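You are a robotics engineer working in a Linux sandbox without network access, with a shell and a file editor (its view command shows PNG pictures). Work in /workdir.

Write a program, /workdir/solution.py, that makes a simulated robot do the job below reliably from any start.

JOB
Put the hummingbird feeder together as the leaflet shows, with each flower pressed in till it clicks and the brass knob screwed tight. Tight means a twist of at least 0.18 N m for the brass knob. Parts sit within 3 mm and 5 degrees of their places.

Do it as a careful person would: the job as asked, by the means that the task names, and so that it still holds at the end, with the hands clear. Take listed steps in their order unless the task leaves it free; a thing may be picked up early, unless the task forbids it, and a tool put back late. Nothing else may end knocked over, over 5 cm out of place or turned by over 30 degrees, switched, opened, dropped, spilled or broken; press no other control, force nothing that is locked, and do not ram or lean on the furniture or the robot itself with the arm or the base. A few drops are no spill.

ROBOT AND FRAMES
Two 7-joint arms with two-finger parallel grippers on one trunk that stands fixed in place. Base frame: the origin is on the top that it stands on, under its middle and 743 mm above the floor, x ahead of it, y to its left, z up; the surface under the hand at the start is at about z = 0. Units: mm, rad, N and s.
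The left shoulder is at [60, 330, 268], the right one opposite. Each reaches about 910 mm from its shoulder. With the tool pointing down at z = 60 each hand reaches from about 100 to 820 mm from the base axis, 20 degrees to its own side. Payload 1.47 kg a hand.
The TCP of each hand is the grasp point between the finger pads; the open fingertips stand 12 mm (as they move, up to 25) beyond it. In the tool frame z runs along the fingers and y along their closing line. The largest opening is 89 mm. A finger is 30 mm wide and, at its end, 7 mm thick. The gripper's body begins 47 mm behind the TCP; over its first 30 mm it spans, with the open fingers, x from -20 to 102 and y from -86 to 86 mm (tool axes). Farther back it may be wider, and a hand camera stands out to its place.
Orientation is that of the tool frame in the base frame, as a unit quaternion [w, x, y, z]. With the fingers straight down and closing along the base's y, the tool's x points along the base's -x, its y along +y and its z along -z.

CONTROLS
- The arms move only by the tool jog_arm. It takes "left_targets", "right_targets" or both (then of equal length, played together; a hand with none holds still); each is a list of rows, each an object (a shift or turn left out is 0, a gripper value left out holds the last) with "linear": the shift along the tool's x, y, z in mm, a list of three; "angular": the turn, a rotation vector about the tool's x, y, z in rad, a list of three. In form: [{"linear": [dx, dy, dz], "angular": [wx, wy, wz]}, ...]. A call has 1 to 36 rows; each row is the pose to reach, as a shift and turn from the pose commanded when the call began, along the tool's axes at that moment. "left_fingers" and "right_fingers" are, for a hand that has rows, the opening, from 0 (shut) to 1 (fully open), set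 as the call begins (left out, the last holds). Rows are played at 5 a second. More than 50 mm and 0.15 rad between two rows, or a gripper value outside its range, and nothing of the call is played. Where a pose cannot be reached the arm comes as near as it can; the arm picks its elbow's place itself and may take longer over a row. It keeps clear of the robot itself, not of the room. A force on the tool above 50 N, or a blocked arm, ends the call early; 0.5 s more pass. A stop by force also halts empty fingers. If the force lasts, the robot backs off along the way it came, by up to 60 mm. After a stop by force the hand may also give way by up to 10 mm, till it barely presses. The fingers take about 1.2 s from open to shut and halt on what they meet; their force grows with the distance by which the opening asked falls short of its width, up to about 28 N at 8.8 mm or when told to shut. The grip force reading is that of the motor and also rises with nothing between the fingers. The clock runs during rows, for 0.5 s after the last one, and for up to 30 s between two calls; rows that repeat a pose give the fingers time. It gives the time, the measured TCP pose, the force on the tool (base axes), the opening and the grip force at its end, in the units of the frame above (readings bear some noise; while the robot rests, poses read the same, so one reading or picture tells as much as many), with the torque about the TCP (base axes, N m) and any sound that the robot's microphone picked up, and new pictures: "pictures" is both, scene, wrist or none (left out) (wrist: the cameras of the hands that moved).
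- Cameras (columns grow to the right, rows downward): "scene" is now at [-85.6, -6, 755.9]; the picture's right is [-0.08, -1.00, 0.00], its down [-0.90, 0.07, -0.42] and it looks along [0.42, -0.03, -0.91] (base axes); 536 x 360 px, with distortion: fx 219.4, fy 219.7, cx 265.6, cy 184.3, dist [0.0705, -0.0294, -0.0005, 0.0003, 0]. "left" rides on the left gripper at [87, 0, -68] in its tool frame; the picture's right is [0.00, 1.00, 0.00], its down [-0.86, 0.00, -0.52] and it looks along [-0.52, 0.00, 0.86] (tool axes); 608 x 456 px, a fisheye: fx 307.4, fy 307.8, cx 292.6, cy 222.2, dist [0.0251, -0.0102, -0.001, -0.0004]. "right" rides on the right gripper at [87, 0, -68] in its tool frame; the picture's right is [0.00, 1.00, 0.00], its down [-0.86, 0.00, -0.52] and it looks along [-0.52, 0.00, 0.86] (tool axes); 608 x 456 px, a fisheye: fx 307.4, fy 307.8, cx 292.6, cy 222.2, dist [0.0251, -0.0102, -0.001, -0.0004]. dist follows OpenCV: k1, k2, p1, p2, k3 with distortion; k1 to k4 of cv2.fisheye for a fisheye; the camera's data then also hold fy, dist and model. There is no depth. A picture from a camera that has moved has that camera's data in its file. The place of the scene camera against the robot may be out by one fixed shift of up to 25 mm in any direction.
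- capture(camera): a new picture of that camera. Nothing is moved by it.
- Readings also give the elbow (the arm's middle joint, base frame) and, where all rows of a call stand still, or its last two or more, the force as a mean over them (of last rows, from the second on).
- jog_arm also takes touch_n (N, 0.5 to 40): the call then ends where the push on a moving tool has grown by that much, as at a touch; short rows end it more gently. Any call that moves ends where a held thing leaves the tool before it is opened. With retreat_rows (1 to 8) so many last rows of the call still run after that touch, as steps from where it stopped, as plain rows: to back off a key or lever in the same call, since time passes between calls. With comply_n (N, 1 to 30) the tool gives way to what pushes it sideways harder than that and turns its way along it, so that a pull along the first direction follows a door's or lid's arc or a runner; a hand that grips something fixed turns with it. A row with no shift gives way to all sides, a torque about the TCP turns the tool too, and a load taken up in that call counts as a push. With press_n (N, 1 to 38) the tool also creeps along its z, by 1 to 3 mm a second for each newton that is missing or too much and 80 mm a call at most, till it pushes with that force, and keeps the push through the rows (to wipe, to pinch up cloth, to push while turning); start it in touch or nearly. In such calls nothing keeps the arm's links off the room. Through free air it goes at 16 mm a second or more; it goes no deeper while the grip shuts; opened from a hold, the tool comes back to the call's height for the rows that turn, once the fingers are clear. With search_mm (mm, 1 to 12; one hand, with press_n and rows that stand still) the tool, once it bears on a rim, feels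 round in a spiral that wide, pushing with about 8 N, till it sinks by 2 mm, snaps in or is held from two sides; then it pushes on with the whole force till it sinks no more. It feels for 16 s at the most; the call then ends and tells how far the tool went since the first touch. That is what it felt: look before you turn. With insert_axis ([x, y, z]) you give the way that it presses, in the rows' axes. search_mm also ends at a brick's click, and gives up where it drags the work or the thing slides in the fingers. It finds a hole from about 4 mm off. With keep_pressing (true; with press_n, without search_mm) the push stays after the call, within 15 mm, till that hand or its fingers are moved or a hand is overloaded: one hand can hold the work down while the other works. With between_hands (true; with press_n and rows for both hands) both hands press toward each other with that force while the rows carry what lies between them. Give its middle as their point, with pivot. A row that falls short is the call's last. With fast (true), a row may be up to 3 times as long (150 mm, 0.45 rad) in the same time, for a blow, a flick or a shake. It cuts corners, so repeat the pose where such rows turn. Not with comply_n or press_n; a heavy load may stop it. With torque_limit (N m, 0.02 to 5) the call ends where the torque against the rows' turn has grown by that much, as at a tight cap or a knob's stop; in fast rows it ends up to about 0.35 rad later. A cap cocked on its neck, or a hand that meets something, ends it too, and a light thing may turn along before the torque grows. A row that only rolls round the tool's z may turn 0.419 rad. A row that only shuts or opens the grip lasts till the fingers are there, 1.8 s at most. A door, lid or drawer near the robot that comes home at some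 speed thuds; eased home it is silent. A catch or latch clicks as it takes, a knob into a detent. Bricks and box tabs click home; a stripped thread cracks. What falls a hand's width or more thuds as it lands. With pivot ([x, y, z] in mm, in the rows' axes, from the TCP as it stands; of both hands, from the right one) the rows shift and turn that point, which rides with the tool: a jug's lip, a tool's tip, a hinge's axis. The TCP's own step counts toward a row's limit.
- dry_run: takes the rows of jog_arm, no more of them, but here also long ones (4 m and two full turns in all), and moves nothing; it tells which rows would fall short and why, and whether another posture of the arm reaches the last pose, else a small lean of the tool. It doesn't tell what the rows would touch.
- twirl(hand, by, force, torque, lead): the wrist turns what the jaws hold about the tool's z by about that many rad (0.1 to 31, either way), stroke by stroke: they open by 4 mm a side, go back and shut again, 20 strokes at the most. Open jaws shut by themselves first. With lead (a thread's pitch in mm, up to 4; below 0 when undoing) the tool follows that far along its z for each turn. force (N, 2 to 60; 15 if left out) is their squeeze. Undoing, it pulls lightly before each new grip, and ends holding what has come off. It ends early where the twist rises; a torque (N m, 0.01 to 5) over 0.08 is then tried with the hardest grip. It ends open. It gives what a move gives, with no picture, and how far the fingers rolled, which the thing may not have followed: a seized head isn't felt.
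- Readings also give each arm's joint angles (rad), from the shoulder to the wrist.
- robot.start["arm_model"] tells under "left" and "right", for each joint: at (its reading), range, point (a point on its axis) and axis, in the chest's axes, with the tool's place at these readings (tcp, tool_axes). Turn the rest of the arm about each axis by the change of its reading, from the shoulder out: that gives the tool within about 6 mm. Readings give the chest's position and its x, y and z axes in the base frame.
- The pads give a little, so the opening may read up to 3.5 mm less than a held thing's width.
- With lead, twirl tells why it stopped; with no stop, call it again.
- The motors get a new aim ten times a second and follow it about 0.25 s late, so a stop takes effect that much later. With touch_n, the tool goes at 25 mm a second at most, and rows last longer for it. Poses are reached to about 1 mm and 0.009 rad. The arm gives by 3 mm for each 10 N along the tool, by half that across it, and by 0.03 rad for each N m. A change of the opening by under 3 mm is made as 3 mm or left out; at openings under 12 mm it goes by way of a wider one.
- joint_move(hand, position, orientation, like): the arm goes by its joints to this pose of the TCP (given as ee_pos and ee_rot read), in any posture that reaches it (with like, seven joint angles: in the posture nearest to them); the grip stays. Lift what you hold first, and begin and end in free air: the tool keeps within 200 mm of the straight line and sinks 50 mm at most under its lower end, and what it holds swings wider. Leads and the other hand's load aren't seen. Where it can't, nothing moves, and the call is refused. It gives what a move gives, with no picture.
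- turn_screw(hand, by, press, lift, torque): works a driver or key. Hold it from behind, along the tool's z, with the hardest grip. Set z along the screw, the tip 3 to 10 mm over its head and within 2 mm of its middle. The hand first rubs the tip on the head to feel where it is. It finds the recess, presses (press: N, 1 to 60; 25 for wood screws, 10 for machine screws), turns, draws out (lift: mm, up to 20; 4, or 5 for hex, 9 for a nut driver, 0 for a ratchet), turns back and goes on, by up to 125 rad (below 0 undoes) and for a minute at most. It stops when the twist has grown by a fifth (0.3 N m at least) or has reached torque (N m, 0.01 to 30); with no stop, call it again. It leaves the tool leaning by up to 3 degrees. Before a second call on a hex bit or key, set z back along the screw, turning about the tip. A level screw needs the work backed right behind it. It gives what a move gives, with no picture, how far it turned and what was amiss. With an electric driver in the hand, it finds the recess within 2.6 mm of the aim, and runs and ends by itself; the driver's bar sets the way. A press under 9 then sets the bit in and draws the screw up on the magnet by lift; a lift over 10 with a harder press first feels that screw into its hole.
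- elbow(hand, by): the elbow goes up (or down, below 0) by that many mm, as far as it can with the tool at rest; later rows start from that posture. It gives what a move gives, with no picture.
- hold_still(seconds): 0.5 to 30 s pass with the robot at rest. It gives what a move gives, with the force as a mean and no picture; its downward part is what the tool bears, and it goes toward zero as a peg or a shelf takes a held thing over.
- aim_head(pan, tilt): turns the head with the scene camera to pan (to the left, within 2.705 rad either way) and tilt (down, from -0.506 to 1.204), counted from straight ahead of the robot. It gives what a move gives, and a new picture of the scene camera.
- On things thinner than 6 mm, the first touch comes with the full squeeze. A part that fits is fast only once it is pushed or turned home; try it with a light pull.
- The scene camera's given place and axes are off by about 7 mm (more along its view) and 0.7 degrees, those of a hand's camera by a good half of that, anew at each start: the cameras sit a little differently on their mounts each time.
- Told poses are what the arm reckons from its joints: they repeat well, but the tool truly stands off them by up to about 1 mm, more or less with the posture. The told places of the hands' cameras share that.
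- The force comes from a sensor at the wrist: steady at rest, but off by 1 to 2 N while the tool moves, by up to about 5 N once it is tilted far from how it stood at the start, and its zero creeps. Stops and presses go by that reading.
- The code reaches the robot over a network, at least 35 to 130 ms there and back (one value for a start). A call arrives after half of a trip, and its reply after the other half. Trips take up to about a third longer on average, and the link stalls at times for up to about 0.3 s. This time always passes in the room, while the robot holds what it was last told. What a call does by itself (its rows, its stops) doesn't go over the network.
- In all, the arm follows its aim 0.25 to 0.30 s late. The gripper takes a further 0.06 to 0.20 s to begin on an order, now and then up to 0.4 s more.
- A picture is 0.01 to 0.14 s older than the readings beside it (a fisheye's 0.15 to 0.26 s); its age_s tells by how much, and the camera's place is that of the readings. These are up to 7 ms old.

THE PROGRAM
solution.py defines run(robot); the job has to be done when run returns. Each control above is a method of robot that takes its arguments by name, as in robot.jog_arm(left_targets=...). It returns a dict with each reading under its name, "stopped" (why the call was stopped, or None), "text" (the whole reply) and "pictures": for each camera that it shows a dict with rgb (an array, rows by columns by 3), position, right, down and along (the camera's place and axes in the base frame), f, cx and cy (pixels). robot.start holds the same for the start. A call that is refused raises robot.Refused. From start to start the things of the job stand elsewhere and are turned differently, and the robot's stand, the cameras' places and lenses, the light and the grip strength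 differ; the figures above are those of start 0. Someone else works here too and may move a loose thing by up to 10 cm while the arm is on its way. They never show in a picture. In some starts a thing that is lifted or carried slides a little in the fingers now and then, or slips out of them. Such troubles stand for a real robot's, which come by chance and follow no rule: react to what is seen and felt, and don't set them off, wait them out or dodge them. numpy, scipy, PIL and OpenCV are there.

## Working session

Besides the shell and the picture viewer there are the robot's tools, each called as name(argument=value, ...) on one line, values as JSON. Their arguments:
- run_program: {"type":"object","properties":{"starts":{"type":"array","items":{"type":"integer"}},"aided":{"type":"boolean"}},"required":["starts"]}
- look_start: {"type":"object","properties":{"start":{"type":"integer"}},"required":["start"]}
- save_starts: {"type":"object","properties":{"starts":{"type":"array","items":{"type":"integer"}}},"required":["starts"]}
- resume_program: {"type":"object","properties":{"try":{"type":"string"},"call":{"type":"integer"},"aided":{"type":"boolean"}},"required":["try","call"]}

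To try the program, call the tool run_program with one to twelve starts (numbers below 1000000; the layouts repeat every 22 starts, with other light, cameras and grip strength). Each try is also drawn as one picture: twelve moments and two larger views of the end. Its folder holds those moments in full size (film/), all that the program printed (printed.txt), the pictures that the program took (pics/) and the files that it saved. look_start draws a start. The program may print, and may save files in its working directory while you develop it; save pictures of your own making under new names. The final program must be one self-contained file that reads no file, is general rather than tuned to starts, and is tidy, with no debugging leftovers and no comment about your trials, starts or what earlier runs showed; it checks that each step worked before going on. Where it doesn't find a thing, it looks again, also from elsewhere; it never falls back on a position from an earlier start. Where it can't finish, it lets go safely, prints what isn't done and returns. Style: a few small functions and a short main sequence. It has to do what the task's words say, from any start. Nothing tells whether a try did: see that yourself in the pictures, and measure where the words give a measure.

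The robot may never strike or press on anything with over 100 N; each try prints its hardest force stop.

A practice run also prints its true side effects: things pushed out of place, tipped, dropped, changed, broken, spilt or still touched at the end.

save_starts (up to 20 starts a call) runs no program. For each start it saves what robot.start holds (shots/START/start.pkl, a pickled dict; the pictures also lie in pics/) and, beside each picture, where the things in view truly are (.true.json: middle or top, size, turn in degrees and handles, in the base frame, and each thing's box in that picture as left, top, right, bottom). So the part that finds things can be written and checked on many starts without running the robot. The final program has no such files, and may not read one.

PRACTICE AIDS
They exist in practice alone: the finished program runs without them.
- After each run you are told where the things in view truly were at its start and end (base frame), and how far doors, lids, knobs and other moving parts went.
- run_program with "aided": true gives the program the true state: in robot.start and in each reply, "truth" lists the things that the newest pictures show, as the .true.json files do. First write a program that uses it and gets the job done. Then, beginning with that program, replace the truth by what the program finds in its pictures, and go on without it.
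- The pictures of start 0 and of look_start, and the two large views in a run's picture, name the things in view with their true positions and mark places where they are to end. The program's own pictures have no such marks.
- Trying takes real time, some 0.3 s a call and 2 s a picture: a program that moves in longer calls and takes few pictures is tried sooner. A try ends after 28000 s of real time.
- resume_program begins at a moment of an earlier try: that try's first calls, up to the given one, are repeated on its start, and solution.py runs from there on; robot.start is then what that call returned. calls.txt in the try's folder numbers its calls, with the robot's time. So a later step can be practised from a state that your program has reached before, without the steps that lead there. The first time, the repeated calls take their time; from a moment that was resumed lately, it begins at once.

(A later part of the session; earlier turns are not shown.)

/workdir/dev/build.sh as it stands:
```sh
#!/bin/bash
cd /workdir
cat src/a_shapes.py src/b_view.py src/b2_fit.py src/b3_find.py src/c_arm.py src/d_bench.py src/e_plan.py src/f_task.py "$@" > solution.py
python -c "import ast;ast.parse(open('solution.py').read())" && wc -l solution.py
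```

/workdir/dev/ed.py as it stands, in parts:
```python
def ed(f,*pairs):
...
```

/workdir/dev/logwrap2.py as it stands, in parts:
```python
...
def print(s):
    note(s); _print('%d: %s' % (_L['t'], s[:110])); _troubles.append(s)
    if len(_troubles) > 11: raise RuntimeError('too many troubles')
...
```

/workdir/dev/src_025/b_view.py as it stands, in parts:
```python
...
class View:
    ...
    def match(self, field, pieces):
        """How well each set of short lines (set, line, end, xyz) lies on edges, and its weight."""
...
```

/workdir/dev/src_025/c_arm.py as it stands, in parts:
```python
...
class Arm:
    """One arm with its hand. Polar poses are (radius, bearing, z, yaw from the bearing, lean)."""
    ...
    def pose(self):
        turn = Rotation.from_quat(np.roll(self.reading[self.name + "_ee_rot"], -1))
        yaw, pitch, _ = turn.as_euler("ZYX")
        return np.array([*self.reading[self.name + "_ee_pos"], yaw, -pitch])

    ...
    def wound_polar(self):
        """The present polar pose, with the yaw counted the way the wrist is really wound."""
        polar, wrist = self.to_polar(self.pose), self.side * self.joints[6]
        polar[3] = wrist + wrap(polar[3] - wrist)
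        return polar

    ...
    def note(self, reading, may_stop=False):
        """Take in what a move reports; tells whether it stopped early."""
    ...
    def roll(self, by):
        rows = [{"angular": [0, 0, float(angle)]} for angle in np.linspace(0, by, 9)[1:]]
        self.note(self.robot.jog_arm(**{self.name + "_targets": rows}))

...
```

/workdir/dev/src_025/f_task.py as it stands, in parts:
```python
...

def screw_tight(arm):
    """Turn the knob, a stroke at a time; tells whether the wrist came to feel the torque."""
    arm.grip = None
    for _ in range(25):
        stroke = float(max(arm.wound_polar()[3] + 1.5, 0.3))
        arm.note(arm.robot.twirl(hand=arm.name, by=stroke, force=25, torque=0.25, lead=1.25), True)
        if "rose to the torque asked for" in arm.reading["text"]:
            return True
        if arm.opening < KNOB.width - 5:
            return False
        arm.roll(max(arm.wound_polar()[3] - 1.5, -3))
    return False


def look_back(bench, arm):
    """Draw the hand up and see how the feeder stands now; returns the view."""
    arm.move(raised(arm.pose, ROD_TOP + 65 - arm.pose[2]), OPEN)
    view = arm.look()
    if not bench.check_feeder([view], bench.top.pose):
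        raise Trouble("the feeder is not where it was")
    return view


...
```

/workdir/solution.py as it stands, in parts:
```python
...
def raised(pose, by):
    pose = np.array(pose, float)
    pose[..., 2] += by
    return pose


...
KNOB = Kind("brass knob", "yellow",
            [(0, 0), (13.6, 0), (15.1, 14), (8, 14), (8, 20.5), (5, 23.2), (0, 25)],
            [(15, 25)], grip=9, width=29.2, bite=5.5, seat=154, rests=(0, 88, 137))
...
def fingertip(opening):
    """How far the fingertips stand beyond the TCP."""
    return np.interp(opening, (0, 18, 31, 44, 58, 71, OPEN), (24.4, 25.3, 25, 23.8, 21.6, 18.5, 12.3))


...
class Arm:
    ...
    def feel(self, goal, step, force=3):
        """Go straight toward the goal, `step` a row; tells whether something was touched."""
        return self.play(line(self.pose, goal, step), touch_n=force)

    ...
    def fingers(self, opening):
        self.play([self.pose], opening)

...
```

run_program(starts=[308,310,311,313,317,318,319,320,322,323,324,328])

```text
start 308: the program ran to its end; ended at 704 s after 388 calls; force stops 0; side effects: none; picture: runs/025_start308/film.png
truly, at the start (base frame, mm): feeder foot middle [149.0, -95.0, 84.0], turned 5.0 degrees; ant moat middle [453.0, 131.0, 17.0], turned 56.0 degrees; nectar basin middle [251.0, 106.0, 17.0], turned 166.0 degrees; feeder cover middle [258.0, -325.0, 17.0], turned -30.0 degrees; feeder flower middle [439.0, 361.0, 13.0], turned 46.0 degrees; feeder flower middle [101.0, 227.0, 13.0], turned -128.0 degrees; feeder flower middle [222.0, 400.0, 13.0], turned 61.0 degrees; feeder flower middle [360.0, 366.0, 13.0], turned -69.0 degrees; feeder flower middle [351.0, -106.0, 13.0], turned -28.0 degrees; feeder flower middle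 [453.0, 262.0, 13.0], turned 42.0 degrees; brass knob middle [270.0, -538.0, 13.0], turned 104.0 degrees; leaflet middle [523.0, -231.0, 133.0], turned -88.0 degrees; flower holder middle [270.0, 265.0, 9.0], turned -90.0 degrees
truly, at the end (base frame, mm): feeder foot middle [150.0, -95.0, 84.0], turned 4.0 degrees; nectar basin middle [149.0, -94.0, 109.0], turned 149.0 degrees; feeder cover middle [150.0, -94.0, 137.0], turned 37.0 degrees; feeder flower middle [155.0, -144.0, 134.0], turned 106.0 degrees; feeder flower middle [196.0, -114.0, 134.0], turned -88.0 degrees; feeder flower middle [190.0, -64.0, 134.0], turned -76.0 degrees; feeder flower middle [110.0, -124.0, 134.0], turned -17.0 degrees; feeder flower middle [144.0, -45.0, 134.0], turned -50.0 degrees; feeder flower middle [104.0, -74.0, 134.0], turned 51.0 degrees; brass knob middle [150.0, -95.0, 166.0], turned -172.0 degrees; leaflet middle [523.0, -231.0, 133.0], turned -88.0 degrees; flower holder middle [270.0, 265.0, 9.0], turned -90.0 degrees
Done.

start 310: the program ran to its end; ended at 1546 s after 916 calls; force stops 0; side effects: none; picture: runs/025_start310/film.png
truly, at the start (base frame, mm): feeder foot middle [237.0, -232.0, 84.0], turned -84.0 degrees; ant moat middle [449.0, -157.0, 17.0], turned -167.0 degrees; nectar basin middle [302.0, -47.0, 17.0], turned -85.0 degrees; feeder cover middle [274.0, -485.0, 17.0], turned 89.0 degrees; feeder flower middle [457.0, -74.0, 13.0], turned -109.0 degrees; feeder flower middle [459.0, 4.0, 13.0], turned 44.0 degrees; feeder flower middle [333.0, 209.0, 10.0], turned -1.0 degrees; feeder flower middle [130.0, 114.0, 13.0], turned -29.0 degrees; feeder flower middle [407.0, -262.0, 13.0], turned 131.0 degrees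; feeder flower middle [125.0, -20.0, 13.0], turned 127.0 degrees; brass knob middle [243.0, -664.0, 13.0], turned -13.0 degrees; leaflet middle [641.0, -244.0, 133.0], turned -92.0 degrees; flower holder middle [312.0, 137.0, 9.0], turned -94.0 degrees
truly, at the end (base frame, mm): feeder foot middle [237.0, -232.0, 84.0], turned -84.0 degrees; nectar basin middle [237.0, -232.0, 109.0], turned -107.0 degrees; feeder cover middle [237.0, -232.0, 137.0], turned 152.0 degrees; feeder flower middle [193.0, -208.0, 134.0], turned -156.0 degrees; feeder flower middle [282.0, -255.0, 134.0], turned 3.0 degrees; feeder flower middle [195.0, -258.0, 134.0], turned 64.0 degrees; feeder flower middle [235.0, -182.0, 134.0], turned -52.0 degrees; feeder flower middle [280.0, -205.0, 134.0], turned 149.0 degrees; feeder flower middle [239.0, -281.0, 134.0], turned 168.0 degrees; brass knob middle [237.0, -232.0, 167.0], turned 98.0 degrees; flower holder middle [312.0, 137.0, 9.0], turned -94.0 degrees
A step failed: the brass knob is not home.
A step failed: no brass knob was found.
A step failed: no brass knob was found.
A step failed: no brass knob was found.
A step failed: no brass knob was found.
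A step failed: no brass knob was found.
A step failed: no brass knob was found.
A step failed: no brass knob was found.
A step failed: no brass knob was found.
A step failed: no brass knob was found.
Not done: brass knob

start 311: the program ran to its end; ended at 890 s after 528 calls; force stops 0; side effects: none; picture: runs/025_start311/film.png
truly, at the start (base frame, mm): feeder foot middle [201.0, -184.0, 84.0], turned 171.0 degrees; ant moat middle [348.0, -195.0, 17.0], turned -138.0 degrees; nectar basin middle [285.0, 26.0, 17.0], turned -85.0 degrees; feeder cover middle [350.0, -392.0, 17.0], turned 84.0 degrees; feeder flower middle [457.0, 132.0, 13.0], turned -3.0 degrees; feeder flower middle [309.0, 320.0, 13.0], turned 117.0 degrees; feeder flower middle [111.0, 187.0, 13.0], turned 100.0 degrees; feeder flower middle [571.0, 173.0, 13.0], turned -175.0 degrees; feeder flower middle [143.0, 52.0, 13.0], turned -60.0 degrees; feeder flower middle [482.0, 21.0, 13.0], turned 110.0 degrees; brass knob middle [150.0, -481.0, 13.0], turned -29.0 degrees; flower holder middle [320.0, 215.0, 9.0], turned -90.0 degrees; leaflet middle [617.0, -111.0, 133.0], turned -89.0 degrees
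truly, at the end (base frame, mm): feeder foot middle [201.0, -184.0, 84.0], turned 171.0 degrees; ant moat middle [201.0, -183.0, 75.0], turned -112.0 degrees; nectar basin middle [201.0, -183.0, 109.0], turned -96.0 degrees; feeder cover middle [201.0, -183.0, 137.0], turned 143.0 degrees; feeder flower middle [155.0, -203.0, 134.0], turned -11.0 degrees; feeder flower middle [161.0, -153.0, 134.0], turned 168.0 degrees; feeder flower middle [195.0, -233.0, 134.0], turned -59.0 degrees; feeder flower middle [247.0, -164.0, 134.0], turned 135.0 degrees; feeder flower middle [207.0, -134.0, 134.0], turned -56.0 degrees; feeder flower middle [241.0, -213.0, 134.0], turned -6.0 degrees; brass knob middle [201.0, -184.0, 166.0], turned 44.0 degrees; flower holder middle [320.0, 215.0, 9.0], turned -90.0 degrees
A step failed: the fingers missed the flower.
Done.

start 313: the program ran to its end; ended at 714 s after 415 calls; force stops 0; side effects: none; picture: runs/025_start313/film.png
truly, at the start (base frame, mm): feeder foot middle [540.0, -53.0, 84.0], turned 81.0 degrees; ant moat middle [527.0, 104.0, 17.0], turned 127.0 degrees; nectar basin middle [348.0, 8.0, 17.0], turned -5.0 degrees; feeder cover middle [774.0, -157.0, 17.0], turned -175.0 degrees; feeder flower middle [208.0, 157.0, 13.0], turned 116.0 degrees; feeder flower middle [215.0, -142.0, 13.0], turned 157.0 degrees; feeder flower middle [322.0, -128.0, 13.0], turned -44.0 degrees; feeder flower middle [84.0, -153.0, 13.0], turned -16.0 degrees; feeder flower middle [422.0, -163.0, 13.0], turned 97.0 degrees; feeder flower middle [452.0, 122.0, 13.0], turned -45.0 degrees; brass knob middle [662.0, 32.0, 13.0], turned -177.0 degrees; leaflet middle [612.0, 312.0, 133.0], turned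 -4.0 degrees; flower holder middle [185.0, 20.0, 9.0], turned 0.0 degrees
truly, at the end (base frame, mm): feeder foot middle [540.0, -53.0, 84.0], turned 81.0 degrees; ant moat middle [540.0, -53.0, 75.0], turned 102.0 degrees; nectar basin middle [540.0, -53.0, 109.0], turned -37.0 degrees; feeder cover middle [540.0, -53.0, 137.0], turned -172.0 degrees; feeder flower middle [509.0, -14.0, 134.0], turned 145.0 degrees; feeder flower middle [521.0, -100.0, 134.0], turned 147.0 degrees; feeder flower middle [558.0, -7.0, 134.0], turned -29.0 degrees; feeder flower middle [589.0, -46.0, 134.0], turned 49.0 degrees; feeder flower middle [490.0, -60.0, 134.0], turned 128.0 degrees; feeder flower middle [571.0, -92.0, 134.0], turned -127.0 degrees; brass knob middle [540.0, -53.0, 166.0], turned 133.0 degrees; leaflet middle [612.0, 312.0, 133.0], turned -4.0 degrees
Done.

start 317: the program ran to its end; ended at 699 s after 396 calls; force stops 0; side effects: none; picture: runs/025_start317/film.png
truly, at the start (base frame, mm): feeder foot middle [307.0, -252.0, 84.0], turned 174.0 degrees; ant moat middle [448.0, -304.0, 17.0], turned -111.0 degrees; nectar basin middle [286.0, -60.0, 17.0], turned -93.0 degrees; feeder cover middle [323.0, -458.0, 17.0], turned 91.0 degrees; feeder flower middle [546.0, 99.0, 13.0], turned -59.0 degrees; feeder flower middle [57.0, 99.0, 13.0], turned -68.0 degrees; feeder flower middle [128.0, 168.0, 13.0], turned -158.0 degrees; feeder flower middle [426.0, -81.0, 13.0], turned 83.0 degrees; feeder flower middle [309.0, 284.0, 13.0], turned 110.0 degrees; feeder flower middle [108.0, -220.0, 13.0], turned 48.0 degrees; brass knob middle [263.0, -679.0, 13.0], turned 20.0 degrees; leaflet middle [612.0, -327.0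, 133.0], turned -93.0 degrees; flower holder middle [320.0, 115.0, 9.0], turned -90.0 degrees
truly, at the end (base frame, mm): feeder foot middle [307.0, -252.0, 84.0], turned 174.0 degrees; nectar basin middle [307.0, -251.0, 109.0], turned -128.0 degrees; feeder cover middle [306.0, -251.0, 137.0], turned 134.0 degrees; feeder flower middle [272.0, -215.0, 134.0], turned -126.0 degrees; feeder flower middle [320.0, -203.0, 134.0], turned -95.0 degrees; feeder flower middle [258.0, -264.0, 134.0], turned -107.0 degrees; feeder flower middle [293.0, -299.0, 134.0], turned 97.0 degrees; feeder flower middle [341.0, -287.0, 134.0], turned 18.0 degrees; feeder flower middle [355.0, -239.0, 134.0], turned -2.0 degrees; brass knob middle [307.0, -252.0, 166.0], turned 68.0 degrees
Done.

start 318: the program ran to its end; ended at 809 s after 457 calls; force stops 0; side effects: none; picture: runs/025_start318/film.png
truly, at the start (base frame, mm): feeder foot middle [265.0, -59.0, 84.0], turned -93.0 degrees; ant moat middle [434.0, 146.0, 17.0], turned 21.0 degrees; nectar basin middle [300.0, 125.0, 17.0], turned -89.0 degrees; feeder cover middle [367.0, -316.0, 17.0], turned 82.0 degrees; feeder flower middle [422.0, 311.0, 10.0], turned 142.0 degrees; feeder flower middle [383.0, 425.0, 13.0], turned -54.0 degrees; feeder flower middle [533.0, 224.0, 13.0], turned 8.0 degrees; feeder flower middle [86.0, -56.0, 13.0], turned 55.0 degrees; feeder flower middle [501.0, 340.0, 13.0], turned 54.0 degrees; feeder flower middle [221.0, 409.0, 13.0], turned -16.0 degrees; brass knob middle [465.0, -478.0, 13.0], turned -133.0 degrees; leaflet middle [599.0, -56.0, 133.0], turned -93.0 degrees; flower holder middle [320.0, 315.0, 9.0], turned -90.0 degrees
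truly, at the end (base frame, mm): feeder foot middle [265.0, -60.0, 84.0], turned -93.0 degrees; nectar basin middle [265.0, -59.0, 109.0], turned -111.0 degrees; feeder cover middle [265.0, -59.0, 137.0], turned 133.0 degrees; feeder flower middle [314.0, -48.0, 134.0], turned 84.0 degrees; feeder flower middle [250.0, -107.0, 134.0], turned -95.0 degrees; feeder flower middle [299.0, -96.0, 134.0], turned -38.0 degrees; feeder flower middle [231.0, -23.0, 134.0], turned 55.0 degrees; feeder flower middle [216.0, -70.0, 134.0], turned -89.0 degrees; feeder flower middle [280.0, -12.0, 134.0], turned -161.0 degrees; brass knob middle [265.0, -60.0, 166.0], turned -88.0 degrees; flower holder middle [320.0, 315.0, 9.0], turned -90.0 degrees
A step failed: the fingers missed the flower.
Done.

start 319: the program ran to its end; ended at 976 s after 566 calls; force stops 0; side effects: none; picture: runs/025_start319/film.png
truly, at the start (base frame, mm): feeder foot middle [257.0, -308.0, 84.0], turned 82.0 degrees; ant moat middle [465.0, -164.0, 17.0], turned -70.0 degrees; nectar basin middle [186.0, -117.0, 17.0], turned 75.0 degrees; feeder cover middle [341.0, -526.0, 17.0], turned 177.0 degrees; feeder flower middle [517.0, 166.0, 13.0], turned -93.0 degrees; feeder flower middle [179.0, 93.0, 13.0], turned 20.0 degrees; feeder flower middle [310.0, 223.0, 13.0], turned 141.0 degrees; feeder flower middle [478.0, -365.0, 13.0], turned -49.0 degrees; feeder flower middle [190.0, 29.0, 13.0], turned 39.0 degrees; feeder flower middle [456.0, 21.0, 13.0], turned -175.0 degrees; brass knob middle [198.0, -508.0, 13.0], turned 119.0 degrees; leaflet middle [641.0, -339.0, 133.0], turned -91.0 degrees; flower holder middle [323.0, 74.0, 9.0], turned -88.0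 degrees
truly, at the end (base frame, mm): feeder foot middle [257.0, -308.0, 84.0], turned 82.0 degrees; nectar basin middle [257.0, -308.0, 109.0], turned 31.0 degrees; feeder cover middle [257.0, -308.0, 137.0], turned -139.0 degrees; feeder flower middle [295.0, -276.0, 134.0], turned -127.0 degrees; feeder flower middle [210.0, -292.0, 134.0], turned -51.0 degrees; feeder flower middle [219.0, -341.0, 134.0], turned 99.0 degrees; feeder flower middle [304.0, -325.0, 134.0], turned -6.0 degrees; feeder flower middle [248.0, -259.0, 134.0], turned 46.0 degrees; feeder flower middle [266.0, -357.0, 134.0], turned -115.0 degrees; brass knob middle [257.0, -308.0, 166.0], turned 148.0 degrees
A step failed: the fingers missed the flower.
Done.

start 320: the program ran to its end; ended at 809 s after 472 calls; force stops 0; side effects: none; picture: runs/025_start320/film.png
truly, at the start (base frame, mm): feeder foot middle [548.0, -120.0, 84.0], turned 76.0 degrees; ant moat middle [621.0, 96.0, 17.0], turned -95.0 degrees; nectar basin middle [351.0, -91.0, 17.0], turned 179.0 degrees; feeder cover middle [795.0, -116.0, 17.0], turned 172.0 degrees; feeder flower middle [232.0, 270.0, 13.0], turned 138.0 degrees; feeder flower middle [343.0, 152.0, 13.0], turned 169.0 degrees; feeder flower middle [310.0, 34.0, 13.0], turned 121.0 degrees; feeder flower middle [320.0, 86.0, 13.0], turned 80.0 degrees; feeder flower middle [90.0, -58.0, 10.0], turned -94.0 degrees; feeder flower middle [156.0, -150.0, 13.0], turned -36.0 degrees; brass knob middle [574.0, 8.0, 13.0], turned 119.0 degrees; leaflet middle [621.0, 305.0, 133.0], turned -3.0 degrees; flower holder middle [143.0, 44.0, 9.0], turned 7.0 degrees
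truly, at the end (base frame, mm): feeder foot middle [548.0, -120.0, 84.0], turned 76.0 degrees; nectar basin middle [548.0, -120.0, 109.0], turned 161.0 degrees; feeder cover middle [548.0, -120.0, 137.0], turned 177.0 degrees; feeder flower middle [525.0, -75.0, 134.0], turned 73.0 degrees; feeder flower middle [575.0, -78.0, 134.0], turned 159.0 degrees; feeder flower middle [498.0, -117.0, 134.0], turned 79.0 degrees; feeder flower middle [570.0, -165.0, 134.0], turned -23.0 degrees; feeder flower middle [597.0, -123.0, 134.0], turned 127.0 degrees; feeder flower middle [520.0, -162.0, 134.0], turned -67.0 degrees; brass knob middle [548.0, -120.0, 166.0], turned 80.0 degrees; leaflet middle [621.0, 305.0, 133.0], turned -3.0 degrees
Done.

start 322: the program ran to its end; ended at 839 s after 504 calls; force stops 0; side effects: none; picture: runs/025_start322/film.png
truly, at the start (base frame, mm): feeder foot middle [232.0, 273.0, 84.0], turned 175.0 degrees; ant moat middle [428.0, 235.0, 17.0], turned -45.0 degrees; nectar basin middle [304.0, 462.0, 17.0], turned -86.0 degrees; feeder cover middle [360.0, 36.0, 17.0], turned -50.0 degrees; feeder flower middle [281.0, 730.0, 13.0], turned -175.0 degrees; feeder flower middle [185.0, 707.0, 13.0], turned 162.0 degrees; feeder flower middle [481.0, 655.0, 13.0], turned 140.0 degrees; feeder flower middle [125.0, 617.0, 13.0], turned -18.0 degrees; feeder flower middle [380.0, 709.0, 13.0], turned -128.0 degrees; feeder flower middle [518.0, 496.0, 13.0], turned -7.0 degrees; brass knob middle [366.0, -167.0, 13.0], turned -9.0 degrees; leaflet middle [644.0, 248.0, 133.0], turned -89.0 degrees; flower holder middle [320.0, 615.0, 9.0], turned -90.0 degrees
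truly, at the end (base frame, mm): feeder foot middle [229.0, 276.0, 84.0], turned 176.0 degrees; ant moat middle [229.0, 276.0, 75.0], turned -43.0 degrees; nectar basin middle [229.0, 275.0, 109.0], turned -136.0 degrees; feeder cover middle [229.0, 275.0, 137.0], turned -28.0 degrees; feeder flower middle [185.0, 299.0, 134.0], turned 52.0 degrees; feeder flower middle [187.0, 249.0, 134.0], turned 126.0 degrees; feeder flower middle [271.0, 302.0, 134.0], turned 110.0 degrees; feeder flower middle [273.0, 252.0, 134.0], turned -131.0 degrees; feeder flower middle [231.0, 225.0, 134.0], turned 91.0 degrees; feeder flower middle [227.0, 325.0, 134.0], turned -97.0 degrees; brass knob middle [229.0, 276.0, 166.0], turned 10.0 degrees; flower holder middle [320.0, 615.0, 9.0], turned -90.0 degrees
A step failed: no flower was found.
A step failed: the brass knob slipped out of the fingers.
Done.

start 323: the program ran to its end; ended at 777 s after 448 calls; force stops 0; side effects: none; picture: runs/025_start323/film.png
truly, at the start (base frame, mm): feeder foot middle [352.0, -267.0, 84.0], turned -78.0 degrees; ant moat middle [359.0, -73.0, 17.0], turned -43.0 degrees; nectar basin middle [170.0, -60.0, 17.0], turned 135.0 degrees; feeder cover middle [382.0, -478.0, 17.0], turned -84.0 degrees; feeder flower middle [459.0, 100.0, 13.0], turned -72.0 degrees; feeder flower middle [382.0, 230.0, 13.0], turned 46.0 degrees; feeder flower middle [396.0, 3.0, 13.0], turned -20.0 degrees; feeder flower middle [532.0, 48.0, 13.0], turned 8.0 degrees; feeder flower middle [119.0, 140.0, 13.0], turned 35.0 degrees; feeder flower middle [303.0, 217.0, 13.0], turned 142.0 degrees; brass knob middle [474.0, -637.0, 13.0], turned -121.0 degrees; flower holder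 middle [320.0, 115.0, 9.0], turned -90.0 degrees; leaflet middle [636.0, -221.0, 133.0], turned -92.0 degrees
truly, at the end (base frame, mm): feeder foot middle [352.0, -267.0, 84.0], turned -78.0 degrees; nectar basin middle [352.0, -267.0, 109.0], turned 84.0 degrees; feeder cover middle [352.0, -267.0, 137.0], turned -43.0 degrees; feeder flower middle [341.0, -316.0, 134.0], turned 9.0 degrees; feeder flower middle [363.0, -218.0, 134.0], turned 38.0 degrees; feeder flower middle [400.0, -252.0, 134.0], turned -50.0 degrees; feeder flower middle [305.0, -282.0, 134.0], turned -17.0 degrees; feeder flower middle [315.0, -233.0, 134.0], turned 32.0 degrees; feeder flower middle [389.0, -301.0, 134.0], turned 179.0 degrees; brass knob middle [352.0, -267.0, 166.0], turned -99.0 degrees; flower holder middle [320.0, 115.0, 9.0], turned -90.0 degrees
Done.

start 324: the program ran to its end; ended at 727 s after 410 calls; force stops 0; side effects: none; picture: runs/025_start324/film.png
truly, at the start (base frame, mm): feeder foot middle [198.0, -164.0, 84.0], turned 178.0 degrees; ant moat middle [88.0, 42.0, 17.0], turned -93.0 degrees; nectar basin middle [388.0, -153.0, 17.0], turned -64.0 degrees; feeder cover middle [290.0, -401.0, 17.0], turned -102.0 degrees; feeder flower middle [226.0, -13.0, 13.0], turned 119.0 degrees; feeder flower middle [462.0, 324.0, 13.0], turned -173.0 degrees; feeder flower middle [268.0, 86.0, 13.0], turned -149.0 degrees; feeder flower middle [365.0, 312.0, 13.0], turned -85.0 degrees; feeder flower middle [449.0, 198.0, 13.0], turned 30.0 degrees; feeder flower middle [455.0, 75.0, 13.0], turned 156.0 degrees; brass knob middle [345.0, -575.0, 13.0], turned -19.0 degrees; leaflet middle [621.0, -263.0, 133.0], turned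 -85.0 degrees; flower holder middle [320.0, 215.0, 9.0], turned -90.0 degrees
truly, at the end (base frame, mm): feeder foot middle [198.0, -164.0, 84.0], turned 178.0 degrees; nectar basin middle [199.0, -164.0, 109.0], turned -39.0 degrees; feeder cover middle [199.0, -164.0, 137.0], turned -32.0 degrees; feeder flower middle [243.0, -141.0, 134.0], turned 133.0 degrees; feeder flower middle [155.0, -188.0, 134.0], turned -132.0 degrees; feeder flower middle [156.0, -138.0, 134.0], turned -87.0 degrees; feeder flower middle [241.0, -191.0, 134.0], turned -19.0 degrees; feeder flower middle [200.0, -114.0, 134.0], turned -9.0 degrees; feeder flower middle [197.0, -214.0, 134.0], turned 178.0 degrees; brass knob middle [198.0, -164.0, 166.0], turned 43.0 degrees; flower holder middle [320.0, 215.0, 9.0], turned -90.0 degrees; leaflet middle [621.0, -263.0, 133.0], turned -85.0 degrees
Done.

start 328: the program ran to its end; ended at 1104 s after 662 calls; force stops 0; side effects: none; picture: runs/025_start328/film.png
truly, at the start (base frame, mm): feeder foot middle [567.0, -26.0, 84.0], turned -74.0 degrees; ant moat middle [392.0, 118.0, 17.0], turned 133.0 degrees; nectar basin middle [369.0, -73.0, 17.0], turned -86.0 degrees; feeder cover middle [822.0, 60.0, 17.0], turned -27.0 degrees; feeder flower middle [132.0, 179.0, 13.0], turned -78.0 degrees; feeder flower middle [315.0, -179.0, 13.0], turned 2.0 degrees; feeder flower middle [64.0, -149.0, 13.0], turned -112.0 degrees; feeder flower middle [296.0, 148.0, 13.0], turned 26.0 degrees; feeder flower middle [315.0, 43.0, 13.0], turned -113.0 degrees; feeder flower middle [225.0, 171.0, 13.0], turned -25.0 degrees; brass knob middle [596.0, 138.0, 13.0], turned 140.0 degrees; leaflet middle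 [485.0, 366.0, 133.0], turned 12.0 degrees; flower holder middle [185.0, 20.0, 9.0], turned 0.0 degrees
truly, at the end (base frame, mm): feeder foot middle [562.0, 42.0, 84.0], turned -75.0 degrees; ant moat middle [562.0, 42.0, 75.0], turned 130.0 degrees; nectar basin middle [562.0, 42.0, 109.0], turned -92.0 degrees; feeder cover middle [562.0, 42.0, 137.0], turned -43.0 degrees; feeder flower middle [514.0, 27.0, 134.0], turned -19.0 degrees; feeder flower middle [609.0, 57.0, 134.0], turned 72.0 degrees; feeder flower middle [598.0, 8.0, 134.0], turned -80.0 degrees; feeder flower middle [551.0, -7.0, 134.0], turned 21.0 degrees; feeder flower middle [525.0, 76.0, 134.0], turned -101.0 degrees; feeder flower middle [573.0, 90.0, 134.0], turned 51.0 degrees; brass knob middle [562.0, 42.0, 166.0], turned 26.0 degrees; leaflet middle [485.0, 366.0, 133.0], turned 12.0 degrees
A step failed: the ant moat slipped out of the fingers.
A step failed: the basin slipped out of the fingers.
Done.
```

```bash
cd /workdir && ls runs/025_start310 runs/025_start310/pics | head -30; grep -n "twirl" runs/025_start310/calls.txt | cut -c1-250; n=$(grep -n twirl runs/025_start310/calls.txt | head -1 | cut -d: -f1); sed -n "$((n-14)),$((n))p" runs/025_start310/calls.txt | cut -c1-250;  n=$(grep -n twirl runs/025_start310/calls.txt | tail -1 | cut -d: -f1); sed -n "$((n)),$((n+8))p" runs/025_start310/calls.txt | cut -c1-250; for s in runs/025_*; do echo $s $(grep -c twirl $s/calls.txt); done
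```

```text
runs/025_start310:
calls.txt
film
film.png
pics
printed.txt
solution.py

runs/025_start310/pics:
000_left.json
000_left.png
000_right.json
000_right.png
000_scene.json
000_scene.png
015_left.json
015_left.png
020_left.json
020_left.png
024_left.json
024_left.png
028_left.json
028_left.png
034_left.json
034_left.png
043_right.json
043_right.png
048_right.json
048_right.png
051_right.json
392:392 611.3 s twirl
394:394 622.6 s twirl
396:396 633.4 s twirl
398:398 644.5 s twirl
400:400 655.6 s twirl
402:402 666.4 s twirl
404:404 677.1 s twirl
406:406 688.5 s twirl
408:408 699.6 s twirl
410:410 711.1 s twirl
412:412 722.3 s twirl
414:414 733.2 s twirl
416:416 744.2 s twirl
418:418 749.2 s twirl
378 583.4 s jog_arm
379 584.8 s jog_arm
380 586.3 s jog_arm
381 587.3 s joint_move
382 590.0 s joint_move
383 592.1 s joint_move
384 593.3 s joint_move
385 594.6 s joint_move
386 595.8 s hold_still
387 595.8 s capture
388 597.3 s jog_arm
389 598.4 s jog_arm
390 599.8 s jog_arm
391 604.3 s jog_arm
392 611.3 s twirl
418 749.2 s twirl
419 750.6 s jog_arm
420 751.6 s jog_arm
421 753.8 s jog_arm
422 753.9 s capture
423 756.0 s joint_move
424 757.4 s joint_move
425 758.7 s joint_move
426 759.8 s hold_still
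runs/025_start308 14
runs/025_start310 14
runs/025_start311 15
runs/025_start313 14
runs/025_start317 14
runs/025_start318 14
runs/025_start319 14
runs/025_start320 14
runs/025_start322 14
runs/025_start323 14
runs/025_start324 14
runs/025_start328 14
```

```bash
cd /workdir && export OMP_NUM_THREADS=1 && for s in runs/025_* runs/021_*; do echo $s $(grep twirl -B1 $s/calls.txt | awk '{if($4=="twirl")printf "%.1f ",$2-p; p=$2}'); done; grep -h "twi 0" runs/020_*/dev.txt | grep stopped | cut -c1-260 | sed -E 's/ +/ /g' | head -14; grep -h "fit brass knob.* 16[0-9]\.\|fit brass knob.* 15[0-9]\." runs/01[89]_*/dev.txt runs/020_*/dev.txt | sed -E 's/ +/ /g'
```

```text
runs/025_start308 7.0 8.9 8.8 8.8 9.2 8.8 8.9 8.9 8.8 8.9 8.8 8.9 8.8 14.0
runs/025_start310 7.0 9.0 8.5 8.9 8.9 8.6 8.5 9.1 8.8 9.1 9.0 8.6 8.8 2.7
runs/025_start311 7.3 8.8 8.9 8.8 8.8 8.6 9.1 8.9 8.8 8.8 8.9 9.1 8.8 10.6 13.4
runs/025_start313 7.3 8.8 8.9 8.7 8.7 8.8 8.7 8.7 8.7 8.7 8.7 8.8 8.8 16.2
runs/025_start317 7.1 8.9 8.9 8.8 8.6 8.6 8.8 8.8 8.8 8.9 8.6 8.9 9.0 17.0
runs/025_start318 7.1 9.0 9.2 9.0 8.9 9.0 9.0 8.9 9.0 9.1 8.9 8.9 9.0 14.1
runs/025_start319 7.4 8.7 8.6 8.9 8.9 9.0 8.7 8.9 8.9 8.9 8.9 8.9 8.7 16.1
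runs/025_start320 7.1 8.9 9.2 8.8 8.9 8.8 8.9 8.9 8.9 9.1 8.8 8.9 8.9 14.2
runs/025_start322 7.1 8.7 8.7 8.8 8.8 8.7 8.7 8.8 8.7 8.7 8.7 8.7 8.7 15.1
runs/025_start323 7.0 8.8 8.8 8.9 8.9 8.6 9.2 8.9 8.9 8.9 8.8 8.8 8.8 13.4
runs/025_start324 7.4 8.9 8.6 8.9 9.2 8.9 8.9 8.9 8.9 8.8 8.8 8.9 8.9 16.2
runs/025_start328 7.1 9.0 8.8 8.8 9.1 8.9 8.9 8.9 8.9 8.9 8.8 9.2 8.9 13.7
runs/021_start220 7.1 8.9 9.2 9.1 8.9 8.9 8.9 8.9 8.9 8.9 8.9 9.2 8.9 14.0
runs/021_start221 7.1 8.8 8.8 8.8 8.8 8.8 8.9 8.9 8.9 8.9 8.8 8.9 8.9 16.9
runs/021_start223 21.2 17.6 18.0 17.7 17.4 17.7 17.6 17.3 17.4 17.7 17.7 17.7 17.7 15.1
runs/021_start224 7.1 9.1 8.9 8.9 8.9 8.7 9.2 8.9 8.9 8.6 8.6 8.6 8.8 17.4
runs/021_start226 7.2 8.9 8.9 8.9 8.9 8.9 8.9 8.6 8.9 8.9 8.9 8.9 9.0 16.2
runs/021_start227 7.0 8.9 8.8 8.8 8.8 8.8 8.8 9.1 8.8 8.5 8.8 9.1 8.8 14.3
runs/021_start228 7.3 8.8 8.8 8.8 8.7 8.8 8.8 8.8 8.7 8.8 8.8 8.9 8.8 15.8
runs/021_start229 7.1 8.9 8.9 8.8 8.9 8.9 8.6 8.9 8.9 8.9 8.9 8.9 8.9 15.9
runs/021_start233 7.0 9.1 9.2 8.8 8.8 8.9 8.8 9.1 8.5 8.5 8.8 8.9 8.9 15.0
runs/021_start236 7.2 8.8 8.8 8.8 8.5 8.8 8.8 8.8 8.8 8.8 9.1 8.9 8.8 14.8
runs/021_start238 7.2 9.1 8.9 8.8 9.0 8.9 8.8 9.0 8.8 8.9 8.8 8.9 8.8 16.1
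runs/021_start239 6.9 9.1 8.7 8.7 8.7 8.8 8.7 8.7 8.7 8.7 8.7 8.7 8.7 14.6
 844.2 #464 . r twi 0 by=3.0 force=25 torque=0.25 lead=1.25 [ 548.6 -120.6 184.3] F [ 0.4 -0.2 -0.2] w 44.4 fingers rolled: 0.768 | strokes: 2 | stopped: the twist at the wrist rose to the torque asked for
 773.4 #443 . r twi 0 by=3.0 force=25 torque=0.25 lead=1.25 [ 352.4 -267. 183.4] F [ 0.6 0.1 -0.1] w 45.5 fingers rolled: 0.838 | strokes: 2 | stopped: the twist at the wrist rose to the torque asked for
 716.3 #404 . r twi 0 by=3.0 force=25 torque=0.25 lead=1.25 [ 234.8 -292.3 185.1] F [-0.6 0.7 -0.3] w 45.5 fingers rolled: 0.75 | strokes: 2 | stopped: the twist at the wrist rose to the torque asked for
1026.6 #542 . l twi 0 by=3.0 force=25 torque=0.25 lead=1.25 [524.8 -97. 182.5] F [-0.3 -0.5 -0.1] w 45.2 fingers rolled: 0.367 | strokes: 2 | stopped: the twist at the wrist rose to the torque asked for
 766.4 #444 . r twi 0 by=3.0 force=25 torque=0.25 lead=1.25 [ 237.1 -232. 184. ] F [0.3 0.6 0.1] w 45.6 fingers rolled: 0.768 | strokes: 2 | stopped: the twist at the wrist rose to the torque asked for
1360.0 #795 . r twi 0 by=2.99 force=25 torque=0.25 lead=1.25 [561.5 -95.5 182.8] F [-0.2 0.2 -0.2] w 44.4 fingers rolled: 0.349 | strokes: 2 | stopped: the twist at the wrist rose to the torque asked for
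 914.9 #521 . l twi 0 by=3.0 force=25 torque=0.25 lead=1.25 [539.8 -53.3 183.8] F [0.2 0. 0.7] w 45.7 fingers rolled: 0.367 | strokes: 2 | stopped: the twist at the wrist rose to the torque asked for
 826.3 #470 . r twi 0 by=3.0 force=25 torque=0.25 lead=1.25 [ 307. -251.3 183.8] F [-0.1 -0.4 0.4] w 44.3 fingers rolled: 0.75 | strokes: 2 | stopped: the twist at the wrist rose to the torque asked for
 709.1 #379 . r twi 0 by=3.0 force=25 torque=0.25 lead=1.25 [264.9 -59.4 183.4] F [-0.1 0.1 0.1] w 45.5 fingers rolled: 1.065 | strokes: 2 | stopped: the twist at the wrist rose to the torque asked for
1018.4 #583 . r twi 0 by=2.99 force=25 torque=0.25 lead=1.25 [ 256.8 -308.4 184.8] F [-0.3 0.1 -0.7] w 45.5 fingers rolled: 0.716 | strokes: 2 | stopped: the twist at the wrist rose to the torque asked for
 992.8 #578 . l twi 0 by=3.0 force=25 torque=0.25 lead=1.25 [229.4 274.1 183.5] F [ 0. -0.8 -0.9] w 45.6 fingers rolled: 0.82 | strokes: 2 | stopped: the twist at the wrist rose to the torque asked for
 945.2 #511 . r twi 0 by=3.0 force=25 torque=0.25 lead=1.25 [ 600.6 -145.6 182.9] F [-0.6 0.9 0. ] w 45.6 fingers rolled: 1.065 | strokes: 2 | stopped: the twist at the wrist rose to the torque asked for
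 783.2 #463 fit brass knob [ 306.54 -234.66 161.32 0. 0. 0. ] 0.46 v [51] TRUE [307.0, -234.0, 166.0] tilt 0 yaw 76.0
 659.8 #368 fit brass knob [ 349.69 -252.46 161.92 0. 0. 0. ] 0.48 v [39] TRUE [350.0, -251.0, 166.0] tilt 0 yaw 20.0
 878.5 #548 fit brass knob [ 219.01 -212.61 162.87 0. 0. 0. ] 0.43 v [52] TRUE [219.0, -213.0, 166.0] tilt 0 yaw 82.0
 714.5 #385 fit brass knob [265.46 -59.67 164.24 0. 0. 0. ] 0.41 v [40] TRUE [265.0, -60.0, 166.0] tilt 0 yaw -78.0
1089.2 #654 fit brass knob [ 256.15 -308.89 163.04 0. 0. 0. ] 0.45 v [70] TRUE [257.0, -308.0, 166.0] tilt 0 yaw 117.0
 649.8 #373 fit brass knob [ 411. -137.8 164.02 0. 0. 0. ] 0.43 v [39] TRUE [410.0, -137.0, 166.0] tilt 0 yaw -132.0
 688.4 #383 fit brass knob [ 299.4 -346.04 164.23 0. 0. 0. ] 0.47 v [39] TRUE [299.0, -346.0, 166.0] tilt 0 yaw 168.0
 751.3 #447 fit brass knob [ 236.43 -231.47 163.71 0. 0. 0. ] 0.39 v [40] TRUE [237.0, -231.0, 166.0] tilt 0 yaw 53.0
 933.6 #584 fit brass knob [560.7 -95.99 162.98 0. 0. 0. ] 0.47 v [62] TRUE [561.0, -96.0, 166.0] tilt 0 yaw -114.0
 969.3 #549 fit brass knob [539.16 -52.42 161.76 0. 0. 0. ] 0.41 v [62] TRUE [540.0, -53.0, 166.0] tilt 0 yaw -160.0
 975.0 #553 fit brass knob [ 375.9 -231.97 162.96 0. 0. 0. ] 0.43 v [64] TRUE [377.0, -231.0, 166.0] tilt 0 yaw 60.0
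1042.7 #618 fit brass knob [566.76 -26.27 162.45 0. 0. 0. ] 0.46 v [57] TRUE [568.0, -26.0, 166.0] tilt 0 yaw 122.0
 958.5 #571 fit brass knob [ 256.6 -307.98 163.26 0. 0. 0. ] 0.42 v [59] TRUE [257.0, -308.0, 166.0] tilt 0 yaw 154.0
 906.1 #529 fit brass knob [ 547.97 -120.47 162.69 0. 0. 0. ] 0.46 v [55] TRUE [548.0, -120.0, 166.0] tilt 0 yaw 84.0
 931.1 #521 fit brass knob [ 247.14 -338.2 164.38 0. 0. 0. ] 0.46 v [57] TRUE [247.0, -339.0, 166.0] tilt 0 yaw 158.0
 877.1 #531 fit brass knob [231.69 272.82 163.32 0. 0. 0. ] 0.45 v [65] TRUE [232.0, 273.0, 166.0] tilt 0 yaw 2.0
 789.7 #443 fit brass knob [ 351.3 -267.11 162.88 0. 0. 0. ] 0.47 v [43] TRUE [352.0, -267.0, 166.0] tilt 0 yaw -96.0
 916.4 #626 fit brass knob [ 196.61 -165.47 163.73 0. 0. 0. ] 0.46 v [58] TRUE [198.0, -164.0, 166.0] tilt 0 yaw 47.0
 848.2 #474 fit brass knob [ 234.8 -292.77 163.67 0. 0. 0. ] 0.50 v [51] TRUE [235.0, -293.0, 166.0] tilt 0 yaw -116.0
 231.6 #146 fit brass knob [ 161.38 -195.71 9. 0.13 0. 0.08] 0.29 v [19] TRUE [453.0, -208.0, 13.0] tilt 0 yaw -96.0
 231.6 #146 fit brass knob [ 161.61 -197.49 13.95 3.3 2.39 -0.02] 0.40 v [19] TRUE [453.0, -208.0, 13.0] tilt 0 yaw -96.0
 850.4 #472 fit brass knob [ 311.2 -201.39 163.36 0. 0. 0. ] 0.44 v [51] TRUE [311.0, -201.0, 166.0] tilt 0 yaw -130.0
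1083.1 #632 fit brass knob [ 601. -145.27 163.49 0. 0. 0. ] 0.44 v [69] TRUE [601.0, -145.0, 166.0] tilt 0 yaw -110.0
 782.8 #471 fit brass knob [ 306.73 -250.56 163.54 0. 0. 0. ] 0.34 v [52] TRUE [307.0, -252.0, 166.0] tilt 0 yaw 69.0
 848.0 #468 fit brass knob [ 549.28 -120.86 162.54 0. 0. 0. ] 0.47 v [45] TRUE [548.0, -120.0, 166.0] tilt 0 yaw 85.0
 777.0 #447 fit brass knob [ 351.92 -266.62 162.88 0. 0. 0. ] 0.45 v [43] TRUE [352.0, -267.0, 166.0] tilt 0 yaw -101.0
 720.1 #408 fit brass knob [ 234.12 -293.14 162.43 0. 0. 0. ] 0.44 v [39] TRUE [234.0, -293.0, 166.0] tilt 0 yaw -117.0
1030.7 #546 fit brass knob [524.54 -96.45 164.08 0. 0. 0. ] 0.48 v [56] TRUE [524.0, -97.0, 166.0] tilt 0 yaw 98.0
 769.6 #448 fit brass knob [ 237.69 -232.08 161.76 0. 0. 0. ] 0.42 v [40] TRUE [237.0, -232.0, 166.0] tilt 0 yaw 55.0
1363.9 #799 fit brass knob [561.75 -94.28 163.65 0. 0. 0. ] 0.46 v [90] TRUE [561.0, -96.0, 166.0] tilt 0 yaw -63.0
 918.3 #525 fit brass knob [538.04 -53.11 162.47 0. 0. 0. ] 0.45 v [61] TRUE [540.0, -53.0, 166.0] tilt 0 yaw -153.0
 830.0 #474 fit brass knob [ 306.02 -252.34 163.16 0. 0. 0. ] 0.47 v [51] TRUE [307.0, -252.0, 166.0] tilt 0 yaw 73.0
 712.9 #383 fit brass knob [264.55 -59.55 163.25 0. 0. 0. ] 0.49 v [40] TRUE [265.0, -60.0, 166.0] tilt 0 yaw -87.0
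1021.7 #587 fit brass knob [ 256.34 -308.68 162.37 0. 0. 0. ] 0.40 v [59] TRUE [257.0, -308.0, 166.0] tilt 0 yaw 148.0
 996.2 #582 fit brass knob [229.16 273.8 163.17 0. 0. 0. ] 0.49 v [76] TRUE [229.0, 274.0, 166.0] tilt 0 yaw 1.0
 949.1 #515 fit brass knob [ 601.06 -146.48 163.93 0. 0. 0. ] 0.44 v [53] TRUE [601.0, -146.0, 166.0] tilt 0 yaw -112.0
```

View /workdir/runs/025_start310/pics/422_right.png

```text
The path /workdir/runs/025_start310/pics/422_right.png does not exist. Please provide a valid path.
```

```bash
cd /workdir && ls runs/025_start310/pics | grep "^3[89]\|^4[0-4]" | tr '\n' ' '; cat > dev/x_knob.py <<'EOF'


def run(robot):
    arm = Arm(robot, "right", -1)
    def show(tag):
        print(tag, arm.pose.round(2), arm.opening, arm.reading["right_force"], np.round(arm.joints, 2), ' | '.join(l for l in arm.reading['text'].splitlines() if not re.match(r'(left|right|chest|clock|head )', l))[:300])
    show('start')
    for i in range(5):
        stroke = float(max(arm.wound_polar()[3] + 1.5, 0.3))
        arm.note(arm.robot.twirl(hand=arm.name, by=stroke, force=25, torque=0.25, lead=1.25), True)
        show('twirl %.2f' % stroke)
        if i: robot.capture(camera="right")
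        if "rose to the torque asked for" in arm.reading["text"]:
            break
        arm.roll(max(arm.wound_polar()[3] - 1.5, -3))
        show('roll')
EOF
dev/build.sh dev/x_knob.py
```

```text
382_right.json 382_right.png 397_right.json 397_right.png 409_right.json 409_right.png 416_right.json 416_right.png 428_right.json 428_right.png 1480 solution.py
```

resume_program(try="025_start310", call=415)

```text
start 310: the program ran to its end; ended at 777 s after 14 calls; force stops 0; side effects: feeder knob is still touched; picture: runs/026_start310/film.png
truly, at the start (base frame, mm): feeder foot middle [237.0, -232.0, 84.0], turned -84.0 degrees; ant moat middle [449.0, -157.0, 17.0], turned -167.0 degrees; nectar basin middle [302.0, -47.0, 17.0], turned -85.0 degrees; feeder cover middle [274.0, -485.0, 17.0], turned 89.0 degrees; feeder flower middle [457.0, -74.0, 13.0], turned -109.0 degrees; feeder flower middle [459.0, 4.0, 13.0], turned 44.0 degrees; feeder flower middle [333.0, 209.0, 10.0], turned -1.0 degrees; feeder flower middle [130.0, 114.0, 13.0], turned -29.0 degrees; feeder flower middle [407.0, -262.0, 13.0], turned 131.0 degrees; feeder flower middle [125.0, -20.0, 13.0], turned 127.0 degrees; brass knob middle [243.0, -664.0, 13.0], turned -13.0 degrees; leaflet middle [641.0, -244.0, 133.0], turned -92.0 degrees; flower holder middle [312.0, 137.0, 9.0], turned -94.0 degrees
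truly, at the end (base frame, mm): feeder foot middle [237.0, -232.0, 84.0], turned -84.0 degrees; ant moat middle [237.0, -232.0, 75.0], turned -173.0 degrees; nectar basin middle [237.0, -232.0, 109.0], turned -107.0 degrees; feeder cover middle [237.0, -231.0, 137.0], turned 152.0 degrees; feeder flower middle [193.0, -208.0, 134.0], turned -156.0 degrees; feeder flower middle [282.0, -255.0, 134.0], turned 3.0 degrees; feeder flower middle [195.0, -258.0, 134.0], turned 64.0 degrees; feeder flower middle [235.0, -182.0, 134.0], turned -52.0 degrees; feeder flower middle [280.0, -205.0, 134.0], turned 149.0 degrees; feeder flower middle [239.0, -281.0, 134.0], turned 168.0 degrees; brass knob middle [237.0, -232.0, 166.0], turned 81.0 degrees; flower holder middle [312.0, 137.0, 9.0], turned -94.0 degrees; leaflet middle [641.0, -244.0, 133.0], turned -92.0 degrees
start [ 2.384e+02 -2.343e+02  1.978e+02  2.000e+00  1.000e-02] 24.8 [-0.5, -0.1, 0.1] [ 0.77 -1.07 -0.24  2.88 -0.21  1.32 -1.29] 
twirl 3.00 [ 234.6  -230.3   197.5    -1.01   -0.  ] 25.2 [-0.5, -0.2, 0.1] [-0.02 -1.15  0.44  2.87  0.41  1.4   1.1 ] fingers rolled: 3.002 | strokes: 2
roll [ 2.351e+02 -2.301e+02  1.975e+02  1.990e+00  1.000e-02] 25.2 [-0.3, -0.3, 0.1] [ 0.78 -1.07 -0.23  2.88 -0.2   1.32 -1.28] 
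twirl 2.98 [ 2.357e+02 -2.295e+02  2.031e+02  1.550e+00  1.000e-02] 0.0 [-0.5, -0.3, 0.6] [ 0.66 -1.05 -0.12  2.87 -0.11  1.31 -0.92] fingers rolled: 0.349 | strokes: 1 | stopped: the grip shut on nothing
roll [ 235.7  -229.6   203.2     2.01    0.  ] 0.0 [-0.4, -0.3, 0.1] [ 0.78 -1.08 -0.22  2.87 -0.2   1.33 -1.29] 
twirl 3.00 [ 235.7  -229.6   203.1     2.01    0.  ] 0.0 [-0.5, -0.4, 0.3] [ 0.78 -1.08 -0.22  2.87 -0.2   1.33 -1.29] fingers rolled: 0.0 | strokes: 0 | stopped: the jaws are shut, and hold nothing
roll [ 235.7  -229.6   203.1     2.02    0.  ] 0.0 [-0.5, -0.4, 0.4] [ 0.78 -1.08 -0.22  2.87 -0.2   1.33 -1.3 ] 
twirl 3.00 [ 235.7  -229.6   203.1     2.02    0.  ] 0.0 [-0.4, -0.3, 0.3] [ 0.78 -1.08 -0.22  2.87 -0.2   1.33 -1.3 ] fingers rolled: 0.0 | strokes: 0 | stopped: the jaws are shut, and hold nothing
roll [ 235.7  -229.6   203.1     2.02    0.  ] 0.0 [-0.4, -0.5, 0.4] [ 0.78 -1.08 -0.22  2.87 -0.2   1.33 -1.3 ] 
twirl 3.00 [ 235.7  -229.6   203.1     2.02    0.  ] 0.0 [-0.3, -0.5, 0.4] [ 0.78 -1.08 -0.22  2.87 -0.2   1.33 -1.3 ] fingers rolled: 0.0 | strokes: 0 | stopped: the jaws are shut, and hold nothing
roll [ 235.7  -229.6   203.1     2.02    0.  ] 0.0 [-0.3, -0.3, 0.4] [ 0.78 -1.08 -0.22  2.87 -0.2   1.33 -1.3 ]
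```

```bash
cd /workdir && cp dev/final_021.py solution.py
```

```text
(no output)
```

```bash
cd /workdir && export OMP_NUM_THREADS=1 && cat > /tmp/e.py <<'EOF'
exec(open('dev/ed.py').read())
ed('src/f_task.py', ('def screw_tight', 'def look_back'), '''def screw_tight(arm):
    """Turn the knob, a stroke at a time, with the fingers kept on its knurled band; tells whether
    the wrist came to feel the torque."""
    arm.grip, height = None, KNOB.seat + 5 + fingertip(KNOB.width)
    for _ in range(25):
        stroke = float(max(arm.wound_polar()[3] + 1.5, 0.3))
        arm.note(arm.robot.twirl(hand=arm.name, by=stroke, force=25, torque=0.25, lead=1.25), True)
        if "rose to the torque asked for" in arm.reading["text"]:
            return True
        if arm.opening < KNOB.width + 8:
            arm.fingers(KNOB.width + 16)
        arm.roll(max(arm.wound_polar()[3] - 1.5, -3))
        if abs(arm.pose[2] - height) > 2:
            arm.feel(raised(arm.pose, height - arm.pose[2]), 3)
    return False


''')
EOF
python /tmp/e.py; dev/build.sh; awk 'length>110' solution.py; python dev/names.py; for s in 112 58; do grep "twi 0" runs/020_start$s/dev.txt | sed -E 's/ +/ /g; s/.*lead=1.25//' | cut -c1-70 | sed -n '1,3p;12,14p'; done; rm -rf dev/src_027; cp -r src dev/src_027; cp solution.py dev/final_027.py
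```

```text
1467 solution.py
UNDEFINED top self
unused: ['run']
 [ 236.9 -231.8 189.3] F [-0.2 0.7 0.2] w 44.3 fingers rolled: 1.501 |
 [ 236.7 -231.3 188.9] F [-0.1 0.5 -0.2] w 45.1 fingers rolled: 3.002 
 [ 237.2 -232.2 188.5] F [ 0. 0.6 -0.2] w 45.1 fingers rolled: 2.985 |
 [ 237.1 -232.2 183.9] F [ 0.1 1. -0.1] w 44.7 fingers rolled: 3.002 |
 [ 237.1 -231.2 184.2] F [ 0.7 0.9 -0.1] w 45.1 fingers rolled: 3.002 
 [ 237.1 -232. 184. ] F [0.3 0.6 0.1] w 45.6 fingers rolled: 0.768 | s
 [229.4 273.4 189.6] F [ 0.2 -0.9 -1.2] w 44.5 fingers rolled: 1.501 |
 [229.4 274.2 188.6] F [ 0.1 -1. -0.6] w 44.8 fingers rolled: 3.002 | 
 [229.4 273.7 188. ] F [ 0. -0.8 -1.1] w 45.1 fingers rolled: 2.985 | 
 [229.5 274.2 183.3] F [ 0.2 -1.3 -1.5] w 44.5 fingers rolled: 3.002 |
 [229.5 274.3 183.1] F [ 0.2 -1.1 -1.1] w 44.8 fingers rolled: 3.002 |
 [229.4 274.1 183.5] F [ 0. -0.8 -0.9] w 45.6 fingers rolled: 0.82 | s
```

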